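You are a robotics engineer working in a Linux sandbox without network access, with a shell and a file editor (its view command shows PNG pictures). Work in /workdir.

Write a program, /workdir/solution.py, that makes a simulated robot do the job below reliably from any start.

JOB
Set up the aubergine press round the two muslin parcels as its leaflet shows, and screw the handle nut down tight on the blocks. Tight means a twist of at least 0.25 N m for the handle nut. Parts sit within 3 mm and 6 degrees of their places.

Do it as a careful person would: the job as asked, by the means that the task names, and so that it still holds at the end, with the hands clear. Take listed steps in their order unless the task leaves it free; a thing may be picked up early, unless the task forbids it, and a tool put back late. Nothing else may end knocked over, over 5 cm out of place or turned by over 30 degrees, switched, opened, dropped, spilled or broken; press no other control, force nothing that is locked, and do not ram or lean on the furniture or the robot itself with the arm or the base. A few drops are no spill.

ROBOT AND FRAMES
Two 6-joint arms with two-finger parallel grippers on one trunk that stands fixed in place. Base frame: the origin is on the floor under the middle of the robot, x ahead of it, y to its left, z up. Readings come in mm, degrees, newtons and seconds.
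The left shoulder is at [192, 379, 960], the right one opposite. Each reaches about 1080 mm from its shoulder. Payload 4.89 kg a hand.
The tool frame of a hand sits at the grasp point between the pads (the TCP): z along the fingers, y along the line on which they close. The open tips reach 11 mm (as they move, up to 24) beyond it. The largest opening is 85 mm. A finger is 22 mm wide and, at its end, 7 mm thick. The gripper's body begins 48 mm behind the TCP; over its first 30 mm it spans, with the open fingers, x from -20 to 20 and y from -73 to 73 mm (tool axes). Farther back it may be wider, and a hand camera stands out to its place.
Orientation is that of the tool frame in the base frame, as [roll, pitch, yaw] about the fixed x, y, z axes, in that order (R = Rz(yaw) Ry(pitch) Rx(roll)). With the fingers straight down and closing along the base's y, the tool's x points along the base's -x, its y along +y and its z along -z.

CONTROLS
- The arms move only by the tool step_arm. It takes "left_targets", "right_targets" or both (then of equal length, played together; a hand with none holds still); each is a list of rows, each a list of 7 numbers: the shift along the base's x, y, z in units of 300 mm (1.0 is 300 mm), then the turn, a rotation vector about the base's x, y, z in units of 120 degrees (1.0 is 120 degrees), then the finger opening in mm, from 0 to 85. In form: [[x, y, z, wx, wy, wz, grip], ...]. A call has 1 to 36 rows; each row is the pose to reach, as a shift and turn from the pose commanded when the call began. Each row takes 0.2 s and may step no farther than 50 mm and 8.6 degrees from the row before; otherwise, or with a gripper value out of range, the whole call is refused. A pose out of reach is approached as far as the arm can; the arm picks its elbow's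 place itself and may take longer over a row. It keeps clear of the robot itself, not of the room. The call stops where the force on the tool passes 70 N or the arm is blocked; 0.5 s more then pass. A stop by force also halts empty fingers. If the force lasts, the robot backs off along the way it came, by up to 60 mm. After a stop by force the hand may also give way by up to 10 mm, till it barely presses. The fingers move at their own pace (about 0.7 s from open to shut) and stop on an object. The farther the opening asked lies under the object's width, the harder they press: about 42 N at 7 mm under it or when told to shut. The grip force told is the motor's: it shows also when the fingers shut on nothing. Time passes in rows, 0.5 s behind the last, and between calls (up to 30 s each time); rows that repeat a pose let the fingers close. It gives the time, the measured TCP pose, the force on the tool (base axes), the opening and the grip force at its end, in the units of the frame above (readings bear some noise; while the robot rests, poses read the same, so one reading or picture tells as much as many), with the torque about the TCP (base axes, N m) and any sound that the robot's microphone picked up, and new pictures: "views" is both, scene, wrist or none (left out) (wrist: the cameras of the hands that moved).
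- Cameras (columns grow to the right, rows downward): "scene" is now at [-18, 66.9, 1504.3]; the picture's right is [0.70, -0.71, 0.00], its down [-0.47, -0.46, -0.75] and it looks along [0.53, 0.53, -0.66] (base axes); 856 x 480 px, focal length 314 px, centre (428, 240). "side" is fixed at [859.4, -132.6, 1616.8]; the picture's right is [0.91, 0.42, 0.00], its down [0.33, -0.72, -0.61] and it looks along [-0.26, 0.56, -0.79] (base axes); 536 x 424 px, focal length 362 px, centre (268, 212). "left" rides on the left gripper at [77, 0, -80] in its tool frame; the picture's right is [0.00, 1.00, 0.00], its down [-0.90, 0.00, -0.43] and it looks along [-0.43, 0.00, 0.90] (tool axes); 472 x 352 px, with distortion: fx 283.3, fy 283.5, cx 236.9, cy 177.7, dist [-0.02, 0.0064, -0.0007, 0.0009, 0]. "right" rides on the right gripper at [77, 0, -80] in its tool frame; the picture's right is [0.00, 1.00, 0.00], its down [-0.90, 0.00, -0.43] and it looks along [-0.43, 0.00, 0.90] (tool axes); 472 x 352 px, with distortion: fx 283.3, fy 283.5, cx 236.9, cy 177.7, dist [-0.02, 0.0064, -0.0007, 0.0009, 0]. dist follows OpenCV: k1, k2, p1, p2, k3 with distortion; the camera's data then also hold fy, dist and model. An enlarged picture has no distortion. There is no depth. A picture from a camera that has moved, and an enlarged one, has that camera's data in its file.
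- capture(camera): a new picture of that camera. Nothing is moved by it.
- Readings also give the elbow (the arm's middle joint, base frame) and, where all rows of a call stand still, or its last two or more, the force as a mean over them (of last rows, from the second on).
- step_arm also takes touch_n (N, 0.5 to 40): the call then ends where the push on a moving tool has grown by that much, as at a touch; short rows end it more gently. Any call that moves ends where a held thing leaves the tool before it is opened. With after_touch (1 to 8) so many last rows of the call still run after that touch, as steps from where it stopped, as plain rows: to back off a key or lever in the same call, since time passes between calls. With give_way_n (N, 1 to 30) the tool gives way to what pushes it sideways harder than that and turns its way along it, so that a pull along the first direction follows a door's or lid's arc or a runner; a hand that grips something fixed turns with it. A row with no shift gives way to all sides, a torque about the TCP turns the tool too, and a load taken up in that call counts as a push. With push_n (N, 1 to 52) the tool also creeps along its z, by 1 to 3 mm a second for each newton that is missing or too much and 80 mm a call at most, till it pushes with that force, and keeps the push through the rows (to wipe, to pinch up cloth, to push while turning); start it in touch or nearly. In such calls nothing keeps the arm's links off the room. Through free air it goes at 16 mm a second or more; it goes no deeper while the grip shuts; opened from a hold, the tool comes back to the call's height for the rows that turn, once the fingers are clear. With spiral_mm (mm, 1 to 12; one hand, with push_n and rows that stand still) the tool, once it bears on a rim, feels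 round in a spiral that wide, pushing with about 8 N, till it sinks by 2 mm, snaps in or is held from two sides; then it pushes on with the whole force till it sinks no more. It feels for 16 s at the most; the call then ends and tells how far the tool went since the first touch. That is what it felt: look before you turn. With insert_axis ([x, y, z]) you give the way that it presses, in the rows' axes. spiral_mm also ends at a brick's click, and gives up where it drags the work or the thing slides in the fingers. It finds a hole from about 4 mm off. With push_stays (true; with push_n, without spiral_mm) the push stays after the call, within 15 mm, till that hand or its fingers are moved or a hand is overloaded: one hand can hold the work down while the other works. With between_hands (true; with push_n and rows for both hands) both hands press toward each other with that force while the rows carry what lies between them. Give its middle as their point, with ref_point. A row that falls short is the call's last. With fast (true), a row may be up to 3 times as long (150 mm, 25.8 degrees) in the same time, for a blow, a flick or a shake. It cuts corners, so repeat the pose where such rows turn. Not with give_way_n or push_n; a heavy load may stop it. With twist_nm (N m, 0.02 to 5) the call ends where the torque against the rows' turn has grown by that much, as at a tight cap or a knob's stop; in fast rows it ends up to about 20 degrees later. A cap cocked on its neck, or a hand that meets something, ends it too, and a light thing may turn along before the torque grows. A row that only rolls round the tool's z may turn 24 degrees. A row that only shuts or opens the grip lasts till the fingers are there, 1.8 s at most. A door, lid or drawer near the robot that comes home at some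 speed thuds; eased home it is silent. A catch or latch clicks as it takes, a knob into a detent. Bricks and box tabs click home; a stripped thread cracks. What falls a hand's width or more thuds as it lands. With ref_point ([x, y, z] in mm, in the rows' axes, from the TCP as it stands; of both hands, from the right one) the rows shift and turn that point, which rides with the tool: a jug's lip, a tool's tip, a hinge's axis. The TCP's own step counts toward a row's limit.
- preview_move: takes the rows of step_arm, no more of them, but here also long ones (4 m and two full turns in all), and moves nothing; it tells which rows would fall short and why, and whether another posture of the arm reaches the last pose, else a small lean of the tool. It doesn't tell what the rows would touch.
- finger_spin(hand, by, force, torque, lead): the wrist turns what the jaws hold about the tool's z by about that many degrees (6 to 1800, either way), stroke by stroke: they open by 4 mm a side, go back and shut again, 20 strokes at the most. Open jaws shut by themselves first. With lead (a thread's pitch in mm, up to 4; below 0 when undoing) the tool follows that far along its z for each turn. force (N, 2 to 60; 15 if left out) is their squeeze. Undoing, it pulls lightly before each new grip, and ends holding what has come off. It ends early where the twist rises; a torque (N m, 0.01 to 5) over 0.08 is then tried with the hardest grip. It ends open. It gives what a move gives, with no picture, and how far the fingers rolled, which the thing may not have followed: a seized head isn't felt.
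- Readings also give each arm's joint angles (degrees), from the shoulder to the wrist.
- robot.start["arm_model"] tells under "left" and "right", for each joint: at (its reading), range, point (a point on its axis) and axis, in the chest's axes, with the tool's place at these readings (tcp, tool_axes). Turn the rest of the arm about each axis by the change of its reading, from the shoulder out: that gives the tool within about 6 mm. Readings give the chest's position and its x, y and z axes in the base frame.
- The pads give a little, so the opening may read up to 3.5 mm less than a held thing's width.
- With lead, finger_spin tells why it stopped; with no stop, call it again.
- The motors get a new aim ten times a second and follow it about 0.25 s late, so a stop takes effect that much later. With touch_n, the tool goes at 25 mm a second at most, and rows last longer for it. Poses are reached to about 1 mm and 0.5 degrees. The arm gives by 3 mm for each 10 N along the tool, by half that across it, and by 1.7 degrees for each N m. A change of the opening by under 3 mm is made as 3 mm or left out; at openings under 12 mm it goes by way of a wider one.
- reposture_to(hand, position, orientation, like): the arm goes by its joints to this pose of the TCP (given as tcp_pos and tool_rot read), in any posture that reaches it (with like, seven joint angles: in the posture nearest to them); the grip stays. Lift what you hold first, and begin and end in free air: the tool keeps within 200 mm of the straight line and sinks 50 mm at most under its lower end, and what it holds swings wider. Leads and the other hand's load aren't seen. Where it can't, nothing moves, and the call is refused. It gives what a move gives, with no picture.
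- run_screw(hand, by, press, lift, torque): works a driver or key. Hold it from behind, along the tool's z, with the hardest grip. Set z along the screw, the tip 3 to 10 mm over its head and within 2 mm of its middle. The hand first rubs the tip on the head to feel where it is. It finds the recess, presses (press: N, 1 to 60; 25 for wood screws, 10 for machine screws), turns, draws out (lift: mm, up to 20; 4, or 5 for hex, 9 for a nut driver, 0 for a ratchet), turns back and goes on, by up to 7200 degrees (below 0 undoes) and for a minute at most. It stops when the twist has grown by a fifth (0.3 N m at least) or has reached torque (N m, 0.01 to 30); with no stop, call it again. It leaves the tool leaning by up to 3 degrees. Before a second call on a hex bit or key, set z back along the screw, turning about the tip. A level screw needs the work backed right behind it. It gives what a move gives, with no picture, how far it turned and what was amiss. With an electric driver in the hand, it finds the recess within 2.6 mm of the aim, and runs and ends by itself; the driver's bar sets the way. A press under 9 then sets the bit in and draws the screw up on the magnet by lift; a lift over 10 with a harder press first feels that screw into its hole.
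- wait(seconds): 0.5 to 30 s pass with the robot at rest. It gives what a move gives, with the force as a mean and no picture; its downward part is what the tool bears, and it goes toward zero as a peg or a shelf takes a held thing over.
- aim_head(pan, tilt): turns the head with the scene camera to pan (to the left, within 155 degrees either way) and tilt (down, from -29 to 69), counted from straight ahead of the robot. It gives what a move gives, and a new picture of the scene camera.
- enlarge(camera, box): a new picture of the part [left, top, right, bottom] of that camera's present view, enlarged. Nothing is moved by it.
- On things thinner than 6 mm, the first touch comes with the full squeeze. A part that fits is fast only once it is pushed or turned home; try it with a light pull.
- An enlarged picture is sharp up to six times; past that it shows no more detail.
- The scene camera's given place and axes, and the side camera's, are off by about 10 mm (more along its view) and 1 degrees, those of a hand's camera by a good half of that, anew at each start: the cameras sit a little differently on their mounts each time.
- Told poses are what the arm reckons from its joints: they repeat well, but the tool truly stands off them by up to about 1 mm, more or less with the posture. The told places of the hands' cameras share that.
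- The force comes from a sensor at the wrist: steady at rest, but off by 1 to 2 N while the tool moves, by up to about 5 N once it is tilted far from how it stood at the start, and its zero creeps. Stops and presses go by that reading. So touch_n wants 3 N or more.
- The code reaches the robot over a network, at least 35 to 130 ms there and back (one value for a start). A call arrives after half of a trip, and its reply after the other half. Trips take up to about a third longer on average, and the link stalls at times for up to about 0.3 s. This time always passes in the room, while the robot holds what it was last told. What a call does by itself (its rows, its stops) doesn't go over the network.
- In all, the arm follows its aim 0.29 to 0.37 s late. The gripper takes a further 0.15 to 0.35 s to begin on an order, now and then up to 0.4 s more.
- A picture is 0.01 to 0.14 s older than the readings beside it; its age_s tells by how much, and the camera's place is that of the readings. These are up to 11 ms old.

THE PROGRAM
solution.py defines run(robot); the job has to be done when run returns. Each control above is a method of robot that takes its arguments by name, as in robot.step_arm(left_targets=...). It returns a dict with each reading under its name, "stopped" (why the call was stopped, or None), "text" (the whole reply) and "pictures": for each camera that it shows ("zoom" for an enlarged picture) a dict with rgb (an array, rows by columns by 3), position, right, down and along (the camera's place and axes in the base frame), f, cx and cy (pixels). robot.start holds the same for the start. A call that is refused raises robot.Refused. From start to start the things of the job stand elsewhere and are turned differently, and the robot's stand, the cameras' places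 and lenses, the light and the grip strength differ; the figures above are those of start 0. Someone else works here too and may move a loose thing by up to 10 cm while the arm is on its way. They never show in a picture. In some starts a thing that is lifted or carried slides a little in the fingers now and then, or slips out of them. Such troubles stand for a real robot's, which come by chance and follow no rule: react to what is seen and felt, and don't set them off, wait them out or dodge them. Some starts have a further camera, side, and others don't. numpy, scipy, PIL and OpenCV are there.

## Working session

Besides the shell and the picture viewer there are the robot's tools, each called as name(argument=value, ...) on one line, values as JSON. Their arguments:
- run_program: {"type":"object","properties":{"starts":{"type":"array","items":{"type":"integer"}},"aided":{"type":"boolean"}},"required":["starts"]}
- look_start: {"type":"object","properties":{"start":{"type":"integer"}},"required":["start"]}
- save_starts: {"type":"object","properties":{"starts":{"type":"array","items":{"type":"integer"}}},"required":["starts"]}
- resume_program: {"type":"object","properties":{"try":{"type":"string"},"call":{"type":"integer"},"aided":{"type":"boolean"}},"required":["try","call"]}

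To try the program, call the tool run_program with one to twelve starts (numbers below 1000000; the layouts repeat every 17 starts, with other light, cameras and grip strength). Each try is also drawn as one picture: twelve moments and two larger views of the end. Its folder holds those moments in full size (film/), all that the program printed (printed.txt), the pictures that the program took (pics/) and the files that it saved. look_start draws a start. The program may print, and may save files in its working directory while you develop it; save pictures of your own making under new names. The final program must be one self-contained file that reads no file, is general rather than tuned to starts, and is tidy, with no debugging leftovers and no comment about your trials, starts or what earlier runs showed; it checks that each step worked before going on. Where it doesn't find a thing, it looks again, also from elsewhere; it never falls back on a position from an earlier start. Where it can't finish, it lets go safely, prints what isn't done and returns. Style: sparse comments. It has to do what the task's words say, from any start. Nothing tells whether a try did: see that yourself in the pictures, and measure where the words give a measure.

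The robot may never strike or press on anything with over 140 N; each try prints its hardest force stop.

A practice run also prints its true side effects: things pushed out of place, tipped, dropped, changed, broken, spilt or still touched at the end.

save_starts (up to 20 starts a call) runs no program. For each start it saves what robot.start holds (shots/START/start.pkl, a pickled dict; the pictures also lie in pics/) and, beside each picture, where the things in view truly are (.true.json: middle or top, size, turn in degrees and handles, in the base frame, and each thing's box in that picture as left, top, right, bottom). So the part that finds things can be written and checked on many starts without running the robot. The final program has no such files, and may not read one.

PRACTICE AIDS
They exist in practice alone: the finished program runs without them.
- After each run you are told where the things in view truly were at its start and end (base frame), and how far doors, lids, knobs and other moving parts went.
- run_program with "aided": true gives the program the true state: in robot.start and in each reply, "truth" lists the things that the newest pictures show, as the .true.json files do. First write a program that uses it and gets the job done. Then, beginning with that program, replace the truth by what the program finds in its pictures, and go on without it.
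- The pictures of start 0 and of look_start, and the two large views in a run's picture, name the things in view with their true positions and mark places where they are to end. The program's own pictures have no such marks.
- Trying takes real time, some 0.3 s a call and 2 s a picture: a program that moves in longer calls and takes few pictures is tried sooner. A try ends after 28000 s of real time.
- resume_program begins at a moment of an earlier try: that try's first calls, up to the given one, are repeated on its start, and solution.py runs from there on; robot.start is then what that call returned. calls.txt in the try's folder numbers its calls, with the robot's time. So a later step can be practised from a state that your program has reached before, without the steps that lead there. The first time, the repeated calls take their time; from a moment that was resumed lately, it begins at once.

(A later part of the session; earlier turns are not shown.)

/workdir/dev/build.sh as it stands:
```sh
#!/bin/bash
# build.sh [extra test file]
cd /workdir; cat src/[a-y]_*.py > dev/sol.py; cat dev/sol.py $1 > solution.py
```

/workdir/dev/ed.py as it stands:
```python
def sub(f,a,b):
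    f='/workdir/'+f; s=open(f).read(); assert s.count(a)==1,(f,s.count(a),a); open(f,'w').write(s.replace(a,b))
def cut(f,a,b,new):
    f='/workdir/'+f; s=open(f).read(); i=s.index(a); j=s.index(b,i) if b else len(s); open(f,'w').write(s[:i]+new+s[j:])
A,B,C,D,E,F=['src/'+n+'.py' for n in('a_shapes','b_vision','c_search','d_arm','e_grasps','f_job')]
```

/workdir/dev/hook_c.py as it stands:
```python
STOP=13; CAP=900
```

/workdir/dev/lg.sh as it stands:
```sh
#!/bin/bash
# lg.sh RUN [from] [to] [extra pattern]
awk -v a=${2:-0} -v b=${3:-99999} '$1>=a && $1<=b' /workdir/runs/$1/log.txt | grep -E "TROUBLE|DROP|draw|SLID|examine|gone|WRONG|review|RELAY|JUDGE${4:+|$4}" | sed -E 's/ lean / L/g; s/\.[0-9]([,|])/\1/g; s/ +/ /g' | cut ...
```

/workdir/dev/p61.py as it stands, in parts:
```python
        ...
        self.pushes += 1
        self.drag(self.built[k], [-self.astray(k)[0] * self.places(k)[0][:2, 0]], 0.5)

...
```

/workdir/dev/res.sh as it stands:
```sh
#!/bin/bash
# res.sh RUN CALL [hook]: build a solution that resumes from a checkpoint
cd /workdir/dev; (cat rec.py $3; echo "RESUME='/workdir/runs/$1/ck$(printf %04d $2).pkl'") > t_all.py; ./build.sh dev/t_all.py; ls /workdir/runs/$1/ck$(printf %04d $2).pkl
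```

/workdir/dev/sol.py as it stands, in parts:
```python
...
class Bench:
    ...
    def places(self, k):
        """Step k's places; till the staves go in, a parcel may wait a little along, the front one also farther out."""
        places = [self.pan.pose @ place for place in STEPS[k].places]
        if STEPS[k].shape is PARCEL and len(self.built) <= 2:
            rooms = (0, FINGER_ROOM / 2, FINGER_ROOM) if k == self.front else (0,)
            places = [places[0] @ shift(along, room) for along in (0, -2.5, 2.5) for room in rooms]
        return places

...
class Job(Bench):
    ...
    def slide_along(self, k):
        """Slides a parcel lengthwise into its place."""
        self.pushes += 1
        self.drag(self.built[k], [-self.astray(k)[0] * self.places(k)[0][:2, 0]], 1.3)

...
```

```bash
cd /workdir/dev; ./lg.sh 061_start83 0 9999 'seat|placed|other|in press|plan|rescue|STOP|found|pass|pushed' | head -60; echo "STOP=13; CAP=1200" > hook_c.py; ./res.sh 058_start84 240 hook_c.py
```

```text
 336 1122s in press parcel(835,-90,791|-175.2 L1.1) 0.74 [ 0.88 -0.69 -0.03] 1.73
 336 1122s review 1 14
 342 1145s examine parcel(909,-184,791|3.0 L70.1) 0.45 parcel(921,-202,770|-72.8 L66.9) 0.86 0.69
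 342 1145s found parcel(921,-202,770|-72.8 L66.9) 1.09
 344 1170s draw parcel(835,-90,791|-175.2 L1.1) [-3.33 -0.2 ] right 5.00 [-0.46 0.15 2.83] [0.3 0.5 1.7] stopped in row 15 (right
 345 1172s drawn [-2.46 -0.75 3.03] [ 2.4 -0.8 5.6] None
 358 1197s in press parcel(833,-90,791|-174.8 L1.0) 0.70 [ 1.59 -0.77 -0.06] 1.94
 358 1197s review 1 15
 358 1197s rescue parcel(921,-202,770|-72.8 L66.9) 0.39 right 41.91 53 68 PASS True [646.91 208.34 858.08] 47.63 34.50 [830.23 -60.01 765.5 ]
 371 1231s pass [-0.35 -0.13 0.36 0.09 -0.07 -0.28] 37.30 [1.7 3.7 1.7] None
 374 1240s TROUBLE the parcel can't be handed over
 381 1253s TROUBLE the part didn't come down on the table
 405 1308s review 1 14
 405 1308s gone block(712,-209,757|90.8 L0.0)
 411 1348s examine block(715,-206,757|90.5 L0.0) 0.94 block(716,-207,754|90.3 L0.3) 0.95 0.71
 411 1348s found block(716,-207,756|90.3 L0.0) 1.24
 418 1370s examine parcel(667,11,757|90.4 L90.0) 0.56 parcel(669,7,758|89.9 L84.8) 0.77 0.61
 418 1370s found parcel(669,7,758|89.9 L84.8) 1.02
 425 1393s in press parcel(833,-90,791|-174.7 L0.9) 0.77 [-0.54 -1.02 -0.2 ] 2.06
 425 1393s review 1 15
 427 1411s draw parcel(833,-90,791|-174.7 L0.9) [-1.9 -0.11] right 5.00 [-0.37 0.35 2.61] [-0.2 1.2 1.6] stopped in row 16 (right
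 428 1413s drawn [-0.87 0.15 2.51] [ 2. -0.1 6. ] None
 441 1437s in press parcel(832,-90,791|-174.8 L1.1) 0.73 [ 0.81 -0.95 -0.23] 2.08
 441 1437s review 1 15
 441 1437s rescue parcel(669,7,758|89.9 L84.8) -0.09 left 5.22 53 68 PASS True [ 641.6 -201.19 860.25] 42.81 34.50 [830.34 -60. 765.5 ]
 455 1473s pass [-0.32 -0.04 -0.2 -0.25 0.26 -0.29] 35.60 [-0.7 -1.8 0.2] None
 462 1495s seat [0.14 0.45 0. ] 0.78 height 1.15 0.48
 465 1499s other 0 [ 1.12 -1.38 -0.23] 1.07 0.86
 465 1499s placed 1 [1.04 1.03 0.08] 1.66 0.98
 471 1509s in press parcel(829,-33,791|1.2 L0.4) 0.77 [ 0.82 0.73 -0.18] 2.29
 471 1509s in press parcel(833,-90,791|-174.7 L1.1) 0.76 [ 0.88 -0.71 -0.29] 2.15
 471 1509s review 2 14
 476 1528s pushed 4.68 [-0.25 -0.09 -0.22 0.01 0.1 0.11] [-0.2 1.4 0.7] None
 480 1535s placed 1 [-1. 0.05 -0.03] 2.16 0.93
 480 1535s other 0 [ 1.24 -1.43 -0.3 ] 1.11 0.93
 480 1535s plan 2 stave(885,264,795|92.4 L0.0) left 0.00 12 28 1.41 direct
 492 1565s seat [ 0.38 -0.29 0. ] 0.29 height 0.21 0.87
 495 1570s placed 2 [ 0.48 -0.53 0.01] 0.36 0.88
/workdir/runs/058_start84/ck0240.pkl
```

```bash
cd /workdir/dev; python3 - <<'E'
from ed import *
sub(F,"self.places(k)[0][:2, 0]], 0.5)","self.places(k)[0][:2, 0]], 1.3)")
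E
echo "STOP=13; CAP=900" > hook_c.py; ./res.sh 058_start84 240 hook_c.py
```

```text
/workdir/runs/058_start84/ck0240.pkl
```

resume_program(try="058_start84", call=240, aided=true)

```text
start 84: the program ran to its end; ended at 869 s after 81 calls; force stops 0; side effects: none; picture: runs/062_start84/film.png
truly, at the start (base frame, mm): red press pan middle [737.0, -79.0, 813.0], turned -91.0 degrees; basket stave middle [872.0, 250.0, 795.0], turned 95.0 degrees; basket stave middle [779.0, 78.0, 795.0], turned -23.0 degrees; basket stave middle [739.0, 284.0, 795.0], turned 116.0 degrees; basket stave middle [681.0, 77.0, 795.0], turned 147.0 degrees; basket stave middle [984.0, 253.0, 790.0], turned -90.0 degrees; basket stave middle [863.0, 180.0, 795.0], turned -37.0 degrees; basket stave middle [796.0, 282.0, 795.0], turned -138.0 degrees; basket stave middle [864.0, 106.0, 795.0], turned 95.0 degrees; steel hoop middle [699.0, 177.0, 754.0], turned -1.0 degrees; muslin parcel middle [895.0, -286.0, 771.0], turned -91.0 degrees; half board middle [826.0, -285.0, 758.0], turned -91.0 degrees; pressing block middle [725.0, -250.0, 757.0], turned -91.0 degrees; muslin parcel middle [894.0, -402.0, 771.0], turned -91.0 degrees; half board middle [825.0, -401.0, 758.0], turned -91.0 degrees; pressing block middle [724.0, -302.0, 757.0], turned -91.0 degrees
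truly, at the end (base frame, mm): red press pan middle [737.0, -79.0, 813.0], turned -91.0 degrees; basket stave middle [706.0, -116.0, 802.0], turned -46.0 degrees; basket stave middle [783.0, -118.0, 802.0], turned 44.0 degrees; basket stave middle [708.0, -41.0, 802.0], turned -136.0 degrees; basket stave middle [799.0, -80.0, 802.0], turned -91.0 degrees; basket stave middle [745.0, -133.0, 802.0], turned 179.0 degrees; basket stave middle [692.0, -79.0, 802.0], turned -91.0 degrees; basket stave middle [746.0, -25.0, 802.0], turned 179.0 degrees; basket stave middle [784.0, -41.0, 802.0], turned 134.0 degrees; steel hoop middle [745.0, -79.0, 845.0], turned 178.0 degrees; muslin parcel middle [719.0, -78.0, 792.0], turned 89.0 degrees; half board middle [771.0, -79.0, 831.0], turned -91.0 degrees; pressing block middle [724.0, -254.0, 757.0], turned -94.0 degrees; muslin parcel middle [770.0, -79.0, 792.0], turned -91.0 degrees; half board middle [761.0, -173.0, 752.0], turned 13.0 degrees; pressing block middle [724.0, -303.0, 757.0], turned -91.0 degrees
p.argmin(costs)), self.obstacles(), opening=85)
    ~~~~~~~~~~^^^^^^^^^^^^^^^^^^^^^^^^^^^^^^^^^^^^^^^^^^^^^^^^^^^^^^^^^^^^^
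  File "solution.py", line 1051, in travel
    self.move(*np.repeat(self.route(target, obstacles), 2, axis=0), opening=opening)
    ~~~~~~~~~^^^^^^^^^^^^^^^^^^^^^^^^^^^^^^^^^^^^^^^^^^^^^^^^^^^^^^^^^^^^^^^^^^^^^^^
  File "solution.py", line 926, in move
    return self.play(poses[1:] + poses[-1:] * rest, opening, **options)
           ~~~~~~~~~^^^^^^^^^^^^^^^^^^^^^^^^^^^^^^^^^^^^^^^^^^^^^^^^^^^
  File "solution.py", line 916, in play
    self.read(self.robot.step_arm(**{self.name + "_targets": rows}, **options))
              ~~~~~~~~~~~~~~~~~~~^^^^^^^^^^^^^^^^^^^^^^^^^^^^^^^^^^^^^^^^^^^^^
  File "solution.py", line 2520, in g
    if _time.time()-s.t0>CAP: raise TimeoutError('dev cap')
                              ^^^^^^^^^^^^^^^^^^^^^^^^^^^^^
TimeoutError: dev cap
```

```bash
cd /workdir/dev; ./lg.sh 062_start84 0 9999 'seat|placed|other|in press|plan|rescue|STOP|found|pass|pushed|board |skew' | head -70
```

```text
 253 565s skew [ 0.18 -0.09] 0.93
 253 565s board 11 [-0.95 0.55 0.29] 0.46 0.87
 253 565s review 12 3
 253 565s gone block(723,-249,757|89.6 L0.0)
 259 606s examine half board(764,-172,751|13.7 L47.0) 0.97 half board(764,-172,751|13.8 L45.2) 0.97 0.54
 259 606s found half board(764,-172,752|13.7 L47.0) 1.67
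 265 625s examine block(722,-253,757|86.4 L0.0) 0.90 block(722,-253,756|86.3 L0.8) 0.95 0.83
 265 625s found block(722,-253,756|86.3 L0.8) 1.63
 271 645s skew [ 0.27 -0. ] 0.92
 271 645s board 11 [-0.73 0.51 0.47] 0.80 0.85
 271 645s in press half board(770,-78,831|-90.9 L1.0) 0.68 [-0.71 0.54 0.6 ] 0.99
 271 645s review 12 4
 273 684s draw half board(764,-172,752|13.7 L47.0) [-41.57 -17.22] right 5.00 [ 0.34 -0.4 5.84] [0. 1.1 1.4] stopped in row 14 (right
 274 687s drawn [-44.26 -18.3 3.04] [0.4 1.1 0.4] None
 287 713s skew [ 0.19 -0.15] 0.93
 287 713s board 11 [-0.82 0.33 0.66] 1.14 0.83
 287 713s review 12 3
 293 754s examine half board(762,-171,756|13.4 L47.0) 0.85 half board(762,-171,752|13.3 L46.3) 0.91 0.48
 293 754s found half board(762,-171,752|13.3 L46.3) 1.36
 299 774s skew [ 0.12 -0.09] 0.93
 299 774s board 11 [-0.91 0.31 0.68] 1.24 0.83
 299 774s in press half board(769,-78,831|-91.0 L0.9) 0.65 [-0.92 0.33 0.54] 1.00
 299 774s review 12 4
 301 814s draw half board(762,-171,752|13.3 L46.3) [-41.57 -17.22] right 5.00 [-0.22 -0.01 5.25] [0.3 0.9 1.3] stopped in row 14 (right
 302 817s drawn [-43.92 -18.91 2.15] [0.2 1. 0.8] None
 315 842s skew [ 0.12 -0.14] 0.93
 315 842s board 11 [-0.9 0.22 0.64] 1.17 0.82
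 315 842s review 12 3
 321 868s examine half board(766,-76,845|89.1 L82.0) 0.49 half board(766,-77,843|88.9 L81.5) 0.54 0.35
```

```bash
cd /workdir/dev; python3 final.py; wc /workdir/solution.py; diff /workdir/solution.py final_058.py | head -300
```

```text
unused local check_blocks seen
2468 lines; longest 119 ; over 130: 0 True
  2467  15508 125159 /workdir/solution.py
1740c1740
<         """Step k's places; till the staves go in, a parcel may wait a little along, the front one also farther out."""
---
>         """Step k's places; till the staves go in, the front parcel may wait farther out."""
1742,1744c1742,1743
<         if STEPS[k].shape is PARCEL and len(self.built) <= 2:
<             rooms = (0, FINGER_ROOM / 2, FINGER_ROOM) if k == self.front else (0,)
<             places = [places[0] @ shift(along, room) for along in (0, -2.5, 2.5) for room in rooms]
---
>         if k == self.front and len(self.built) <= 2:
>             places += [places[0] @ shift(y=share * FINGER_ROOM) for share in (0.5, 1)]
1747,1749c1746,1748
<     def astray(self, k):
<         """How far a parcel stands along its place, and outside it."""
<         return (apply(inv(self.places(k)[0]), self.built[k].middle) - PARCEL.middle)[:2]
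---
>     def outward(self, k):
>         """How far a parcel stands outside its place."""
>         return (inv(self.places(k)[0]) @ self.built[k].pose @ shift(*PARCEL.middle))[1, 3] - PARCEL.middle[1]
1867c1866
<             room = np.clip(FINGER_ROOM - self.astray(1 - k)[1], 0, FINGER_ROOM + 1 if k == self.front else 1)
---
>             room = np.clip(FINGER_ROOM - self.outward(1 - k), 0, FINGER_ROOM + 1 if k == self.front else 1)
1877,1880c1876
<         """The parts for step k with their direct plans: fallen ones first, then those that leave the easiest ones.
< 
<         A part that takes up the place itself is the only choice.
<         """
---
>         """The parts for step k with their direct plans: fallen ones first, then those that leave the easiest ones."""
1893,1894c1889
<         blocking = [option for option in options if option[1].gap(Body(shape, goals[0])) < -1]
<         return [option[1:] for option in sorted(blocking or options, key=lambda option: option[0])]
---
>         return [option[1:] for option in sorted(options, key=lambda option: option[0])]
2222c2217
<             self.built[k].pose = self.built[k].pose @ shift(y=-self.astray(k)[1])
---
>             self.built[k].pose = self.built[k].pose @ shift(y=-self.outward(k))
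2229,2233d2223
<     def slide_along(self, k):
<         """Slides a parcel lengthwise into its place."""
<         self.pushes += 1
<         self.drag(self.built[k], [-self.astray(k)[0] * self.places(k)[0][:2, 0]], 1.3)
< 
2271,2272c2261,2266
<     def over_hub(self, nut, height=0):
<         return at(*self.pan.pose[:2, 3], nut.pose[2, 3] + height, heading(nut.pose[:, 0])) @ HUB_GRASP.pose
---
>     def grip_nut(self, arm, nut):
>         """Takes the hub between the bar's arms, with the wrist wound back."""
>         grasp = HUB_GRASP
> 
>         def target():
>             return at(*self.pan.pose[:2, 3], nut.pose[2, 3], heading(nut.pose[:, 0])) @ grasp.pose
2274,2275d2267
<     def measure_nut(self, arm, nut):
<         """Brings the hand over the hub, with the wrist wound back, and finds the nut's height and turn."""
2277c2269
<             posture = arm.posture(self.over_hub(nut, 28), 8.0)
---
>             posture = arm.posture(raised(target(), 28), 8.0)
2280c2272
<         above, now = self.over_hub(nut, 28), arm.posture(arm.pose, 5.0)
---
>         above, now = raised(target(), 28), arm.posture(arm.pose, 5.0)
2284c2276
<             arm.travel(above, self.obstacles(), HUB_GRASP.width + 13)
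---
>             arm.travel(above, self.obstacles(), grasp.width + 13)
2291c2283,2284
<         if support(seen, [view], others) < 0.4:
---
>         sure = support(seen, [view], others)
>         if sure < 0.4:
2294,2300c2287,2288
<         return view
< 
<     def grip_nut(self, arm, nut):
<         """Takes the hub between the bar's arms."""
<         self.measure_nut(arm, nut)
<         arm.lower(self.over_hub(nut), 24, slow=0)
<         if arm.pose[2, 3] > self.over_hub(nut, 3)[2, 3]:
---
>         arm.lower(target(), 24, slow=0)
>         if arm.pose[2, 3] > target()[2, 3] + 3:
2302,2303c2290,2291
<         arm.grip(HUB_GRASP.width - 9)
<         if not arm.gripping or abs(arm.width - HUB_GRASP.width) > 3:
---
>         arm.grip(grasp.width - 9)
>         if not arm.gripping or abs(arm.width - grasp.width) > 3:
2332c2320
<                 return self.check_blocks(self.measure_nut(arm, nut))
---
>                 return self.check_blocks(arm)
2337c2325
<     def check_blocks(self, view):
---
>     def check_blocks(self, arm):
2338a2327,2328
>         view = arm.look(apply(self.pan.pose, prism(arc(90), 0, 150)))
>         self.measure_pan([view])
2340c2330
<             sure, seen = best_fit([Body(BLOCK, block.pose)], [view], lambda body: on_level(body, 1, 2, 0.3),
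---
>             sure, seen = best_fit([Body(BLOCK, block.pose)], [view], lambda body: on_level(body, 1, 2, 1),
2342c2332,2333
<             if sure < 0.55:
---
>             block.pose = seen.pose
>             if sure < 0.6:
2384d2374
<         along = [k for k in self.built if max(self.built) < 2 and abs(self.astray(k)[0]) > 1.9]
2404,2405d2393
<         elif along and self.pushes < 6 and not any(map(self.in_press, self.loose)):
<             self.slide_along(along[0])
2408c2396
<         elif sorted(self.built) == [0, 1] and self.astray(self.front)[1] > 1.3 and self.pushes < 9:
---
>         elif sorted(self.built) == [0, 1] and self.outward(self.front) > 1.3 and self.pushes < 5:
2410c2398
<         elif norm(self.skew) > 2.4 and self.pushes < 14 and not any(map(self.in_press, self.loose)):
---
>         elif norm(self.skew) > 2.4 and self.pushes < 10 and not any(map(self.in_press, self.loose)):
```

```bash
cd /workdir; sed -n 2255,2467p solution.py; grep -n "def check_blocks" -A16 src/f_job.py
```

```text
        self.check_press(arm.look(apply(self.pan.pose, prism(arc(95), 0, 100))))
        grip = self.pan.pose @ plan.grasp.pose
        arm.lower(grip, 40)
        arm.grip(3)
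        if not arm.gripping or abs(arm.width - plan.grasp.width) > 3:
            arm.grip(40)
            raise Lost(self.pan)
        arm.move(raised(grip, 14), length=4)
        arm.move(move @ raised(grip, 14), length=5, touch_n=15)
        arm.lower(raised(arm.pose, -20), 20, slow=20, touch=8)
        self.move_press(shift(*(arm.pose - grip)[:2, 3]) @ self.pan.pose)
        arm.grip(40)
        arm.rise(50)
        self.doubts.append(self.pan.middle)
        return True

    def over_hub(self, nut, height=0):
        return at(*self.pan.pose[:2, 3], nut.pose[2, 3] + height, heading(nut.pose[:, 0])) @ HUB_GRASP.pose

    def measure_nut(self, arm, nut):
        """Brings the hand over the hub, with the wrist wound back, and finds the nut's height and turn."""
        for _ in range(2):
            posture = arm.posture(self.over_hub(nut, 28), 8.0)
            if posture is None or abs(posture.roll + 75) > 92:
                nut.pose = nut.pose @ turn(z=180)
        above, now = self.over_hub(nut, 28), arm.posture(arm.pose, 5.0)
        if now and posture and norm((arm.pose - above)[:3, 3]) < 8 and lean(arm.pose) < 2:
            arm.roll(arm.posture(above, 8.0).roll - now.roll)
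        else:
            arm.travel(above, self.obstacles(), HUB_GRASP.width + 13)
        view, others = arm.look(apply(self.pan.pose, prism(arc(90), 0, 150))), self.things(nut)
        self.check_press(view)
        tries = [Body(NUT, nut.pose @ turn(z=wrap(yaw, 180))) for yaw in range(0, 180, 10)]
        for body in tries:
            fit(body, [view], on_level(body, 1, 5, 1), others, (3, 1.5, 1))
        seen = max(tries, key=lambda b: support(b, [view], others) + bar_shine(b, view) / 160 + 0.04 * (b is tries[0]))
        if support(seen, [view], others) < 0.4:
            raise Trouble("the nut isn't seen on the spindle")
        nut.pose = seen.pose
        return view

    def grip_nut(self, arm, nut):
        """Takes the hub between the bar's arms."""
        self.measure_nut(arm, nut)
        arm.lower(self.over_hub(nut), 24, slow=0)
        if arm.pose[2, 3] > self.over_hub(nut, 3)[2, 3]:
            raise Trouble("the fingers don't get down to the nut's hub")
        arm.grip(HUB_GRASP.width - 9)
        if not arm.gripping or abs(arm.width - HUB_GRASP.width) > 3:
            raise Trouble("the fingers have no hold on the nut")

    def pull_tight(self, arm, zero, aim):
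        """Turns on in small steps, till the fingers bear on the bar if need be; True once the twist is at the aim."""
        for _ in range(18):
            arm.play([arm.pose @ turn(z=angle) for angle in (1.5, 3, 3, 3)], twist_nm=0.5)
            if arm.torque[2] - zero >= aim or arm.stopped:
                break
        return arm.torque[2] - zero >= aim

    def screw_down(self):
        nut = self.built[NUT_STEP]
        poses = [at(*nut.pose[:3, 3], yaw) @ HUB_GRASP.pose for yaw in (0, 120, 240)]
        arm = min(self.ready, key=lambda a: min(strain(a, pose, 28) for pose in poses) + self.shunned[a, NUT])
        self.shunned[arm, NUT] += 1
        self.employ(arm)
        for _ in range(30):
            self.grip_nut(arm, nut)
            zero, hold = arm.torque[2], inv(arm.pose) @ nut.pose
            free = arm.roll(min(180, 115 - arm.posture(arm.pose, 5.0).roll), 15, push_n=4, twist_nm=0.15)
            down = (arm.pose @ hold)[2, 3] - TABLE < NUT_SEAT + 4
            if down and not free:
                self.tight = self.pull_tight(arm, zero, TWIST_AIMS[min(self.pulls, len(TWIST_AIMS) - 1)])
                self.pulls += 1
            nut.pose = arm.pose @ hold
            arm.grip(arm.width + 13)
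            arm.rise(28)
            if self.tight:
                return self.check_blocks(self.measure_nut(arm, nut))
            if not down and not free:
                raise DeadEnd("the nut binds above the blocks")
        raise Trouble("the nut doesn't come tight")

    def check_blocks(self, view):
        """Sees whether the blocks have kept their seats under the nut."""
        for k, block in [item for item in self.built.items() if item[1].shape is BLOCK]:
            sure, seen = best_fit([Body(BLOCK, block.pose)], [view], lambda body: on_level(body, 1, 2, 0.3),
                                  self.things(block))
            if sure < 0.55:
                del self.built[k]

    def free_hand(self, arm):
        """After a trouble: stands what the hand still holds where it is safe, and lifts the hand."""
        arm.read(self.robot.wait(seconds=0.5))
        if arm.load is None:
            arm.grip(max(arm.opening, arm.width + 10))
        elif not arm.gripping:
            self.doubts.append(arm.held.middle)
            arm.load = None
        if arm.pose[2, 3] < TABLE + 230:
            arm.rise(40)
        if arm.load is not None:
            self.put_aside(arm)

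    def put_aside(self, arm):
        """Stands the held part in the open, or else lays it there as flat as the hold allows."""
        shape, hold = arm.load.shape, inv(arm.load.pose)

        def fitting(goals):
            return (goal for goal in goals if strain(arm, goal @ hold, 60) < 5
                    and min(map(Body(shape, goal).gap, self.obstacles())) > 4
                    and arm.clearance(goal @ hold, self.obstacles(), min(85, arm.width + RELEASE)) > 0)

        def lying():
            bodies = [Body(shape, turn(z=yaw) @ turn(y=tilt) @ DOWN @ arm.load.pose)
                      for tilt in range(-54, 55, 9) for yaw in range(0, 360, 45)]
            places = np.array(self.open_places(shape, shape.radius + 5))
            for body, place in product(sorted(bodies, key=lambda b: round(b.middle[2] - b.heights[0])), places):
                yield shift(*place - (*body.middle[:2], body.heights[0])) @ body.pose

        goals = list(fitting(self.stops(shape))) or list(islice(fitting(lying()), 20))
        if not goals:
            raise Trouble(f"there is no place for the {shape.name}")
        tries = self.shunned[arm, "aside"]
        self.shunned[arm, "aside"] += 1
        self.set_down(arm, goals[5 * tries % len(goals)], tries % 2 == 1)

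    def advance(self):
        """Does the next thing that is still to do."""
        todo = [k for k in range(len(STEPS)) if k not in self.built]
        along = [k for k in self.built if max(self.built) < 2 and abs(self.astray(k)[0]) > 1.9]
        if self.frame is None or not self.ready:
            self.find_press(first=int(self.frame is not None))
            for arm in self.arms:
                self.calibrate(arm)
            if not self.ready:
                raise Trouble("no hand camera gets a good look at the pan")
        elif not self.surveyed:
            self.survey()
            self.surveyed = True
            self.seek(self.pan.middle)
        elif self.doubts:
            spot = self.doubts.pop()
            self.look_round(spot)
            if not self.doubts:
                self.seek(spot)
        elif self.shaken and self.complete and not any(map(self.in_press, self.loose)):
            self.review()
        elif len(todo) > 2 and self.bend_over(self.pan.pose) < 27:
            self.fetch_press()
        elif along and self.pushes < 6 and not any(map(self.in_press, self.loose)):
            self.slide_along(along[0])
        elif 1 - self.front in todo:
            self.set_part(1 - self.front)
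        elif sorted(self.built) == [0, 1] and self.astray(self.front)[1] > 1.3 and self.pushes < 9:
            self.push_in(self.front)
        elif norm(self.skew) > 2.4 and self.pushes < 14 and not any(map(self.in_press, self.loose)):
            self.pushes += 1
            self.drag(self.built[HOOP_STEP], [-self.skew], 0.5)
        elif todo:
            self.set_part(todo[0])
        else:
            self.screw_down()

    def work(self):
        """Works until the press is tight or nothing gets it further; gives the last trouble."""
        rounds, trouble = Counter(), None
        while not self.tight and rounds[len(self.built)] < 48 and sum(rounds.values()) < 200:
            rounds[len(self.built)] += 1
            try:
                for arm in self.arms if trouble else ():
                    self.free_hand(arm)
                trouble = None
                self.advance()
            except (Trouble, self.robot.Refused) as error:
                trouble = error
                rounds[len(self.built)] += 6 * isinstance(error, DeadEnd)
                if getattr(error, "spot", None) is not None:
                    self.doubts.append(error.spot)
        return trouble

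    def finish(self):
        """Lets go of anything still held, on whatever lies under it, and draws the arms back."""
        for arm in self.arms:
            for action in (self.free_hand, self.put_down_here, self.park):
                try:
                    action(arm)
                except (Trouble, self.robot.Refused) as error:
                    print("While clearing the hands:", error)

    def put_down_here(self, arm):
        if arm.load is not None:
            arm.lower(raised(arm.pose, TABLE - 2 - arm.held.heights[0]), 400, touch=5)
            self.let_go(arm)

    def faults(self):
        """What isn't done."""
        todo = Counter(step.shape.name for k, step in enumerate(STEPS) if k not in self.built)
        faults = [f"{count} x {name} not set" for name, count in todo.items()]
        faults += [f"a {body.shape.name} seems to sit off its place" for k, body in self.built.items()
                   if body.shape is not NUT and disorder(body, self.places(k)) > 1.15]
        faults += ["the basket leans"] * bool(self.built and norm(self.skew) > 3)
        return faults + ["the nut isn't tight"] * (not self.tight)


def run(robot):
    job = Job(robot)
    trouble = job.work()
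    job.finish()
    faults = job.faults()
    if faults:
        print("Not done:", "; ".join(faults) + ".", *([f"The last trouble: {trouble}."] if trouble else []))
    else:
        print("The press is set up and its nut is tight.")
936:    def check_blocks(self, view):
937-        """Sees whether the blocks have kept their seats under the nut."""
938-        for k, block in [item for item in self.built.items() if item[1].shape is BLOCK]:
939-            sure, seen = best_fit([Body(BLOCK, block.pose)], [view], lambda body: on_level(body, 1, 2, 0.3),
940-                                  self.things(block))
941-            log("under nut", k, *misfit(seen, self.places(k)), sure, view=view, bodies=[seen])
942-            if sure < 0.55:
943-                del self.built[k]
944-
945-    def free_hand(self, arm):
946-        """After a trouble: stands what the hand still holds where it is safe, and lifts the hand."""
947-        arm.read(self.robot.wait(seconds=0.5))
948-        if arm.load is None:
949-            arm.grip(max(arm.opening, arm.width + 10))
950-        elif not arm.gripping:
951-            self.doubts.append(arm.held.middle)
952-            arm.load = None
```

```bash
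cd /workdir; grep -n "def drag\b\|def drag(\|def draw_out\|def stir\|def make_room\|def rescues\|def drags\|def slides" src/*.py; awk '/def drag\(/,/def slide_along/' src/f_job.py | head -260
```

```text
src/e_grasps.py:255:def rescues(arms, body, obstacles, shunned):
src/e_grasps.py:301:def slides(body, obstacles):
src/e_grasps.py:314:def drags(arms, body, moves, obstacles):
src/f_job.py:576:    def draw_out(self, body):
src/f_job.py:592:    def stir(self, body):
src/f_job.py:598:    def drag(self, body, moves, slack=3.0):
src/f_job.py:617:    def make_room(self, body):
    def drag(self, body, moves, slack=3.0):
        """Makes the first of the moves that a hand can, with its shut fingertips on the part's top; False if none."""
        drag = next(drags(self.ready, body, moves, self.obstacles(body)), None)
        if drag is None:
            return False
        arm, pose, move = drag
        self.shunned[patch(body.pose), tuple(move)] += 1
        self.employ(arm)
        arm.travel(raised(pose, 40), self.obstacles(), opening=0)
        self.loose = [other for other in self.loose if other is not body]
        self.doubts.append(body.middle + np.r_[move, 0] / 2)
        arm.lower(raised(pose, -5), 40, slow=14, touch=4)
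        log("draw", body, move, arm.name, lean(pose), (arm.pose - pose)[:3, 3], arm.force, arm.stopped)
        pressed = raised(arm.pose, -2.5)
        arm.move(pressed, shift(*move * (1 + slack / norm(move))) @ pressed, length=4, touch_n=20)
        log("drawn", (arm.pose - pose)[:3, 3], arm.force, arm.stopped)
        arm.rise(60)
        return True

    def make_room(self, body):
        """Takes the press a little away from a part beside it; False if that gains nothing."""
        def gap(move):
            return Body(PAN, move @ self.pan.pose).gap(body, 100)

        if gap(np.eye(4)) > 60:
            return False
        moves = [move for move in self.press_moves() if self.bend_over(move @ self.pan.pose) > 30]
        move = max(moves, key=gap, default=np.eye(4))
        if gap(move) < gap(np.eye(4)) + 25 or not self.carry_press(move):
            return False
        self.doubts.insert(0, body.middle)
        return True

    def take(self, plan):
        arm, body, grasp = plan.arm, plan.body, plan.grasp
        body.pose, others = plan.start, self.things(body)

        def look(*offsets):
            view, before = arm.look(apply(body.pose, body.shape.corners)), body.middle
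            tries = [Body(body.shape, shift(*offset) @ body.pose) for offset in ((0, 0), *offsets)]
            sure, seen = best_fit(tries, [view], on_level, others, (3, 2, 1.5, 1, 1))
            body.pose = seen.pose
            log("look", body, body.middle - before, sure, view=view, bodies=[body])
            return sure, norm(body.middle - before)

        def give_up():
            arm.rise(60)
            self.loose.remove(body)
            raise Lost(body)

        self.shunned[patch(body.pose @ grasp.pose)] += 1
        self.employ(arm)
        arm.travel(approach(body, body.pose @ grasp.pose, grasp.width), self.obstacles(), plan.opening)
        first, _ = look(*arc(4, 4))
        if first < (0.45 if body.shape is PARCEL and not upright(body) else 0.6):
            give_up()
        target = body.pose @ grasp.pose
        deeper = 1.0 if body.shape is BOARD else 0.0
        arm.lower(raised(target, -deeper), (arm.pose - target)[2, 3] - 10, way=way_up(target))
        log("down", untwist(inv(target) @ arm.pose), arm.force, arm.stopped)
        if upright(body):
            deep = (arm.pose - target)[2, 3] < (2.5 if body.shape in (BOARD, HOOP) else 5)
        else:
            if arm.stopped:
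                arm.rise(1)
            deep = bite(body, arm.pose, grasp.width) > 0.45 * bite(body, target, grasp.width)
            log("bite", bite(body, arm.pose, grasp.width), bite(body, target, grasp.width))
        second, moved = look()
        if second < 0.6 * first or moved > 3 or not deep:
            give_up()
        arm.grip(grasp.width - 8)
        log("grip", arm.width, arm.squeeze, arm.force)
        if not arm.gripping or abs(arm.width + 0.5 - grasp.width) > 3:
            arm.grip(plan.opening)
            give_up()
        self.loose.remove(body)
        arm.load, arm.slid = Body(body.shape, inv(arm.pose) @ body.pose), 0.0
        self.lift(arm)
        self.check_hold(arm, arm.look(self.around_load(arm)))

    def lift(self, arm):
        """Lifts the part just taken, out from under the hoop if it lies beside the basket."""
        outward = (arm.held.middle - self.pan.middle)[:2]
        way = [Body(arm.load.shape, raised(arm.held.pose, height)) for height in (20, 40, 60)]
        if HOOP_STEP in self.built and norm(outward) > 60 and min(map(self.built[HOOP_STEP].gap, way)) < 4:
            arm.move(raised(arm.pose, 8), shift(*outward * 14 / norm(outward), 18) @ arm.pose, length=8)
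        arm.rise(60)

    def around_load(self, arm):
        corners = apply(arm.held.pose, arm.load.shape.corners)
        return np.vstack([corners, corners - 10 * UP])

    def check_hold(self, arm, view, others=()):
        """Measures how the part lies in the fingers now, and whether it has slid down in them."""
        if not arm.gripping:
            raise Trouble(f"the {arm.load.shape.name} slipped out")
        body = arm.held
        pose = slipped(body, arm.pose, view, np.arange(-arm.slid, 26 - arm.slid, 1.3), others)
        body.pose = body.pose if pose is None else pose
        rolled = [Body(PARCEL, body.pose @ turn(z=yaw)) for yaw in (-9, -6, -3, 3, 6, 9) if body.shape is PARCEL]
        leeway = {body: (0.2, 0.3)} if pose is None else {}
        _, body = best_fit([body, *rolled], [view], lambda b: in_fingers(b, arm.pose, *leeway.get(b, (1, 1))),
                           others, (2, 1.5, 1, 0.8), 0.08)
        arm.slid = max(0.0, arm.slid + (arm.held.middle - body.middle)[2])
        log("hold", untwist(inv(arm.held.pose) @ body.pose), support(body, [view], others), arm.width, np.array(slipped.info[0]), *slipped.info[1:], *["SLID"] * (pose is not None), view=view, bodies=[body])
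        arm.load.pose = inv(arm.pose) @ body.pose

    def let_go(self, arm):
        body = arm.held
        arm.grip(arm.width + RELEASE)
        arm.load = None
        if abs(arm.pose[2, 1]) > 0.7:
            arm.move(shift(*way_up(arm.pose) * 20) @ arm.pose, length=5)
        arm.rise(60)
        return body

    def set_down(self, arm, goal, anyhow=False):
        """Stands the held part on the table or a tray; anyhow lets it go at whatever height it touches."""
        arm.travel(raised(goal @ inv(arm.load.pose), 55), self.obstacles())
        self.check_hold(arm, arm.look(self.around_load(arm)))
        arm.lower(raised(goal @ inv(arm.load.pose), -8 - arm.slid), 50, slow=20, touch=5)
        log("set_down", untwist(inv(goal) @ arm.held.pose), arm.force, arm.stopped)
        height = arm.held.pose[2, 3] - goal[2, 3]
        if not arm.gripping or height > 7 and not anyhow:
            raise Trouble("the part didn't come down on the table")
        body = self.let_go(arm)
        body.pose = shift(*(body.pose - goal)[:2, 3]) @ goal
        if abs(height) < 3 and goal[2, 2] > 0.999:
            self.loose.append(body)
        else:
            self.doubts.append(body.middle)

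    def look_at_press(self, arm, clear=True):
        """Checks the pan and, while it hangs clear of its seat, the held part."""
        view = arm.look(np.vstack([apply(self.pan.pose, prism(arc(95), 0, 30)), self.around_load(arm)]))
        if clear or not arm.gripping:
            self.check_hold(arm, view, self.things())
        self.check_press(view, held=[arm.held])
        return view

    def put(self, arm, k, goal):
        """Seats the held part as step k asks and lets go of it."""
        shape, entry, place = STEPS[k].shape, KIT[STEPS[k].shape].entry, inv(self.pan.pose) @ goal
        outward = self.pan.pose[:3, :2] @ apply(place, shape.middle)[:2]
        outward *= entry.outward / max(norm(outward), 1)

        def target():
            return self.pan.pose @ place @ inv(arm.load.pose)

        hovers = [shift(*outward * share) @ raised(target(), entry.hover) for share in (1, 0.7, 0.4, 0.2)]
        arm.travel(next((pose for pose in hovers if arm.posture(pose, 14.0)), hovers[-1]), self.obstacles())
        for attempt in range(3):
            self.look_at_press(arm)
            if arm.clearance(target(), self.obstacles(), arm.width + 3) < -2:
                raise Trouble(f"the {shape.name} lies badly in the fingers")
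            deeper = 0 if entry.drop else 2.5 + arm.slid
            arm.lower(raised(target(), -deeper), entry.straight, 18 if shape in (STAVE, NUT) else 8)
            log("set", untwist(inv(target()) @ arm.pose), arm.force, arm.torque, arm.stopped)
            if attempt and shape in (STAVE, NUT) and arm.gripping and (arm.pose - target())[2, 3] > entry.sag:
                arm.feel_in()
                log("spiral", untwist(inv(target()) @ arm.pose), arm.force, arm.stopped)
            if entry.drop and arm.stopped:
                arm.rise(0.8)
            view, body = self.look_at_press(arm, False), arm.held
            height = misfit(body, [self.pan.pose @ place])[0][2]
            down = height < entry.sag + 0.6 * attempt * (shape is BLOCK)
            if down and not entry.drop:
                body.pose = raised(body.pose, -height)
                if shape is not STAVE:
                    fit(body, [view], on_level(body, 0.5, 0.5), self.things(), (2, 1.5, 1, 0.8))
                arm.load.pose = inv(arm.pose) @ body.pose
            offset, angle = misfit(body, [self.pan.pose @ place])
            log("seat", offset, angle, "height", height, support(body, [view], self.things()), view=view, bodies=[body])
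            if down and (shape is STAVE or norm(offset[:2]) < 1.5 + 0.4 * attempt and angle < 3.5):
                self.built[k] = Body(shape, raised(self.let_go(arm).pose, -entry.drop))
                return self.inspect(arm, k)
            if arm.slid > 5 and not down:
                break
            arm.rise(6 if down else 12)
        raise Trouble(f"the {shape.name} doesn't go into its place", self.pan.middle)

    def inspect(self, arm, k):
        """Checks the part just set, and the others of its kind."""
        view, right = arm.look(apply(self.pan.pose, prism(arc(90), 0, 110))), True
        self.check_press(view)
        for j, body in self.built.items():
            if body.shape is STEPS[k].shape:
                goals, others = self.places(j), self.things(body)
                poses = [body.pose, min(goals, key=lambda goal: norm(goal - body.pose))]
                poses += [body.pose @ turn(z=yaw) for yaw in (-4, 4) if body.shape is PARCEL]
                tries = [Body(body.shape, pose) for pose in poses]
                sure, seen = best_fit(tries, [view], lambda b: on_level(b, yaw=2, height=0.3, tilt=0.5), others)
                log("placed" if j == k else "  other", j, *misfit(seen, goals), sure, *["WRONG"][:int(disorder(seen, goals) > 1)], view=view if j == k else None, bodies=[seen])
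                if j == k or sure > 0.7:
                    body.pose = seen.pose
                    right = right and sure > (0.64 if body.shape is BLOCK else 0.5) and disorder(seen, goals) < 1
        self.measure_hoop([view])
        if not right:
            raise Trouble(f"a {STEPS[k].shape.name} seems to sit wrong", self.pan.middle)
        self.start_afresh()

    def push_in(self, k):
        """Slides a parcel into its place, across the room that was left for a finger."""
        def pushing(gap):
            return self.places(k)[0] @ shift(y=gap) @ PUSH

        self.pushes += 1
        arm = min(self.ready, key=lambda a: strain(a, pushing(13), 70))
        self.employ(arm)
        arm.travel(raised(pushing(13), 70), self.obstacles(), opening=0)
        self.check_press(arm.look(apply(self.pan.pose, prism(arc(95), 0, 55))))
        arm.lower(pushing(13), 70)
        if not arm.stopped:
            arm.move(pushing(0), length=2, rest=2, touch_n=8)
            log("pushed", self.astray(k)[1], untwist(inv(pushing(0)) @ arm.pose), arm.force, arm.stopped)
            self.built[k].pose = self.built[k].pose @ shift(y=-self.astray(k)[1])
            arm.move(pushing(8), length=4)
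        arm.rise(70)
        outlooks = [raised(self.places(k)[0] @ grasp.pose, 60) for grasp in KIT[PARCEL].grasps if grasp.cost < 2]
        arm.travel(min(outlooks, key=lambda pose: strain(arm, pose, 0)), self.obstacles(), opening=40)
        self.inspect(arm, k)

    def slide_along(self, k):
```

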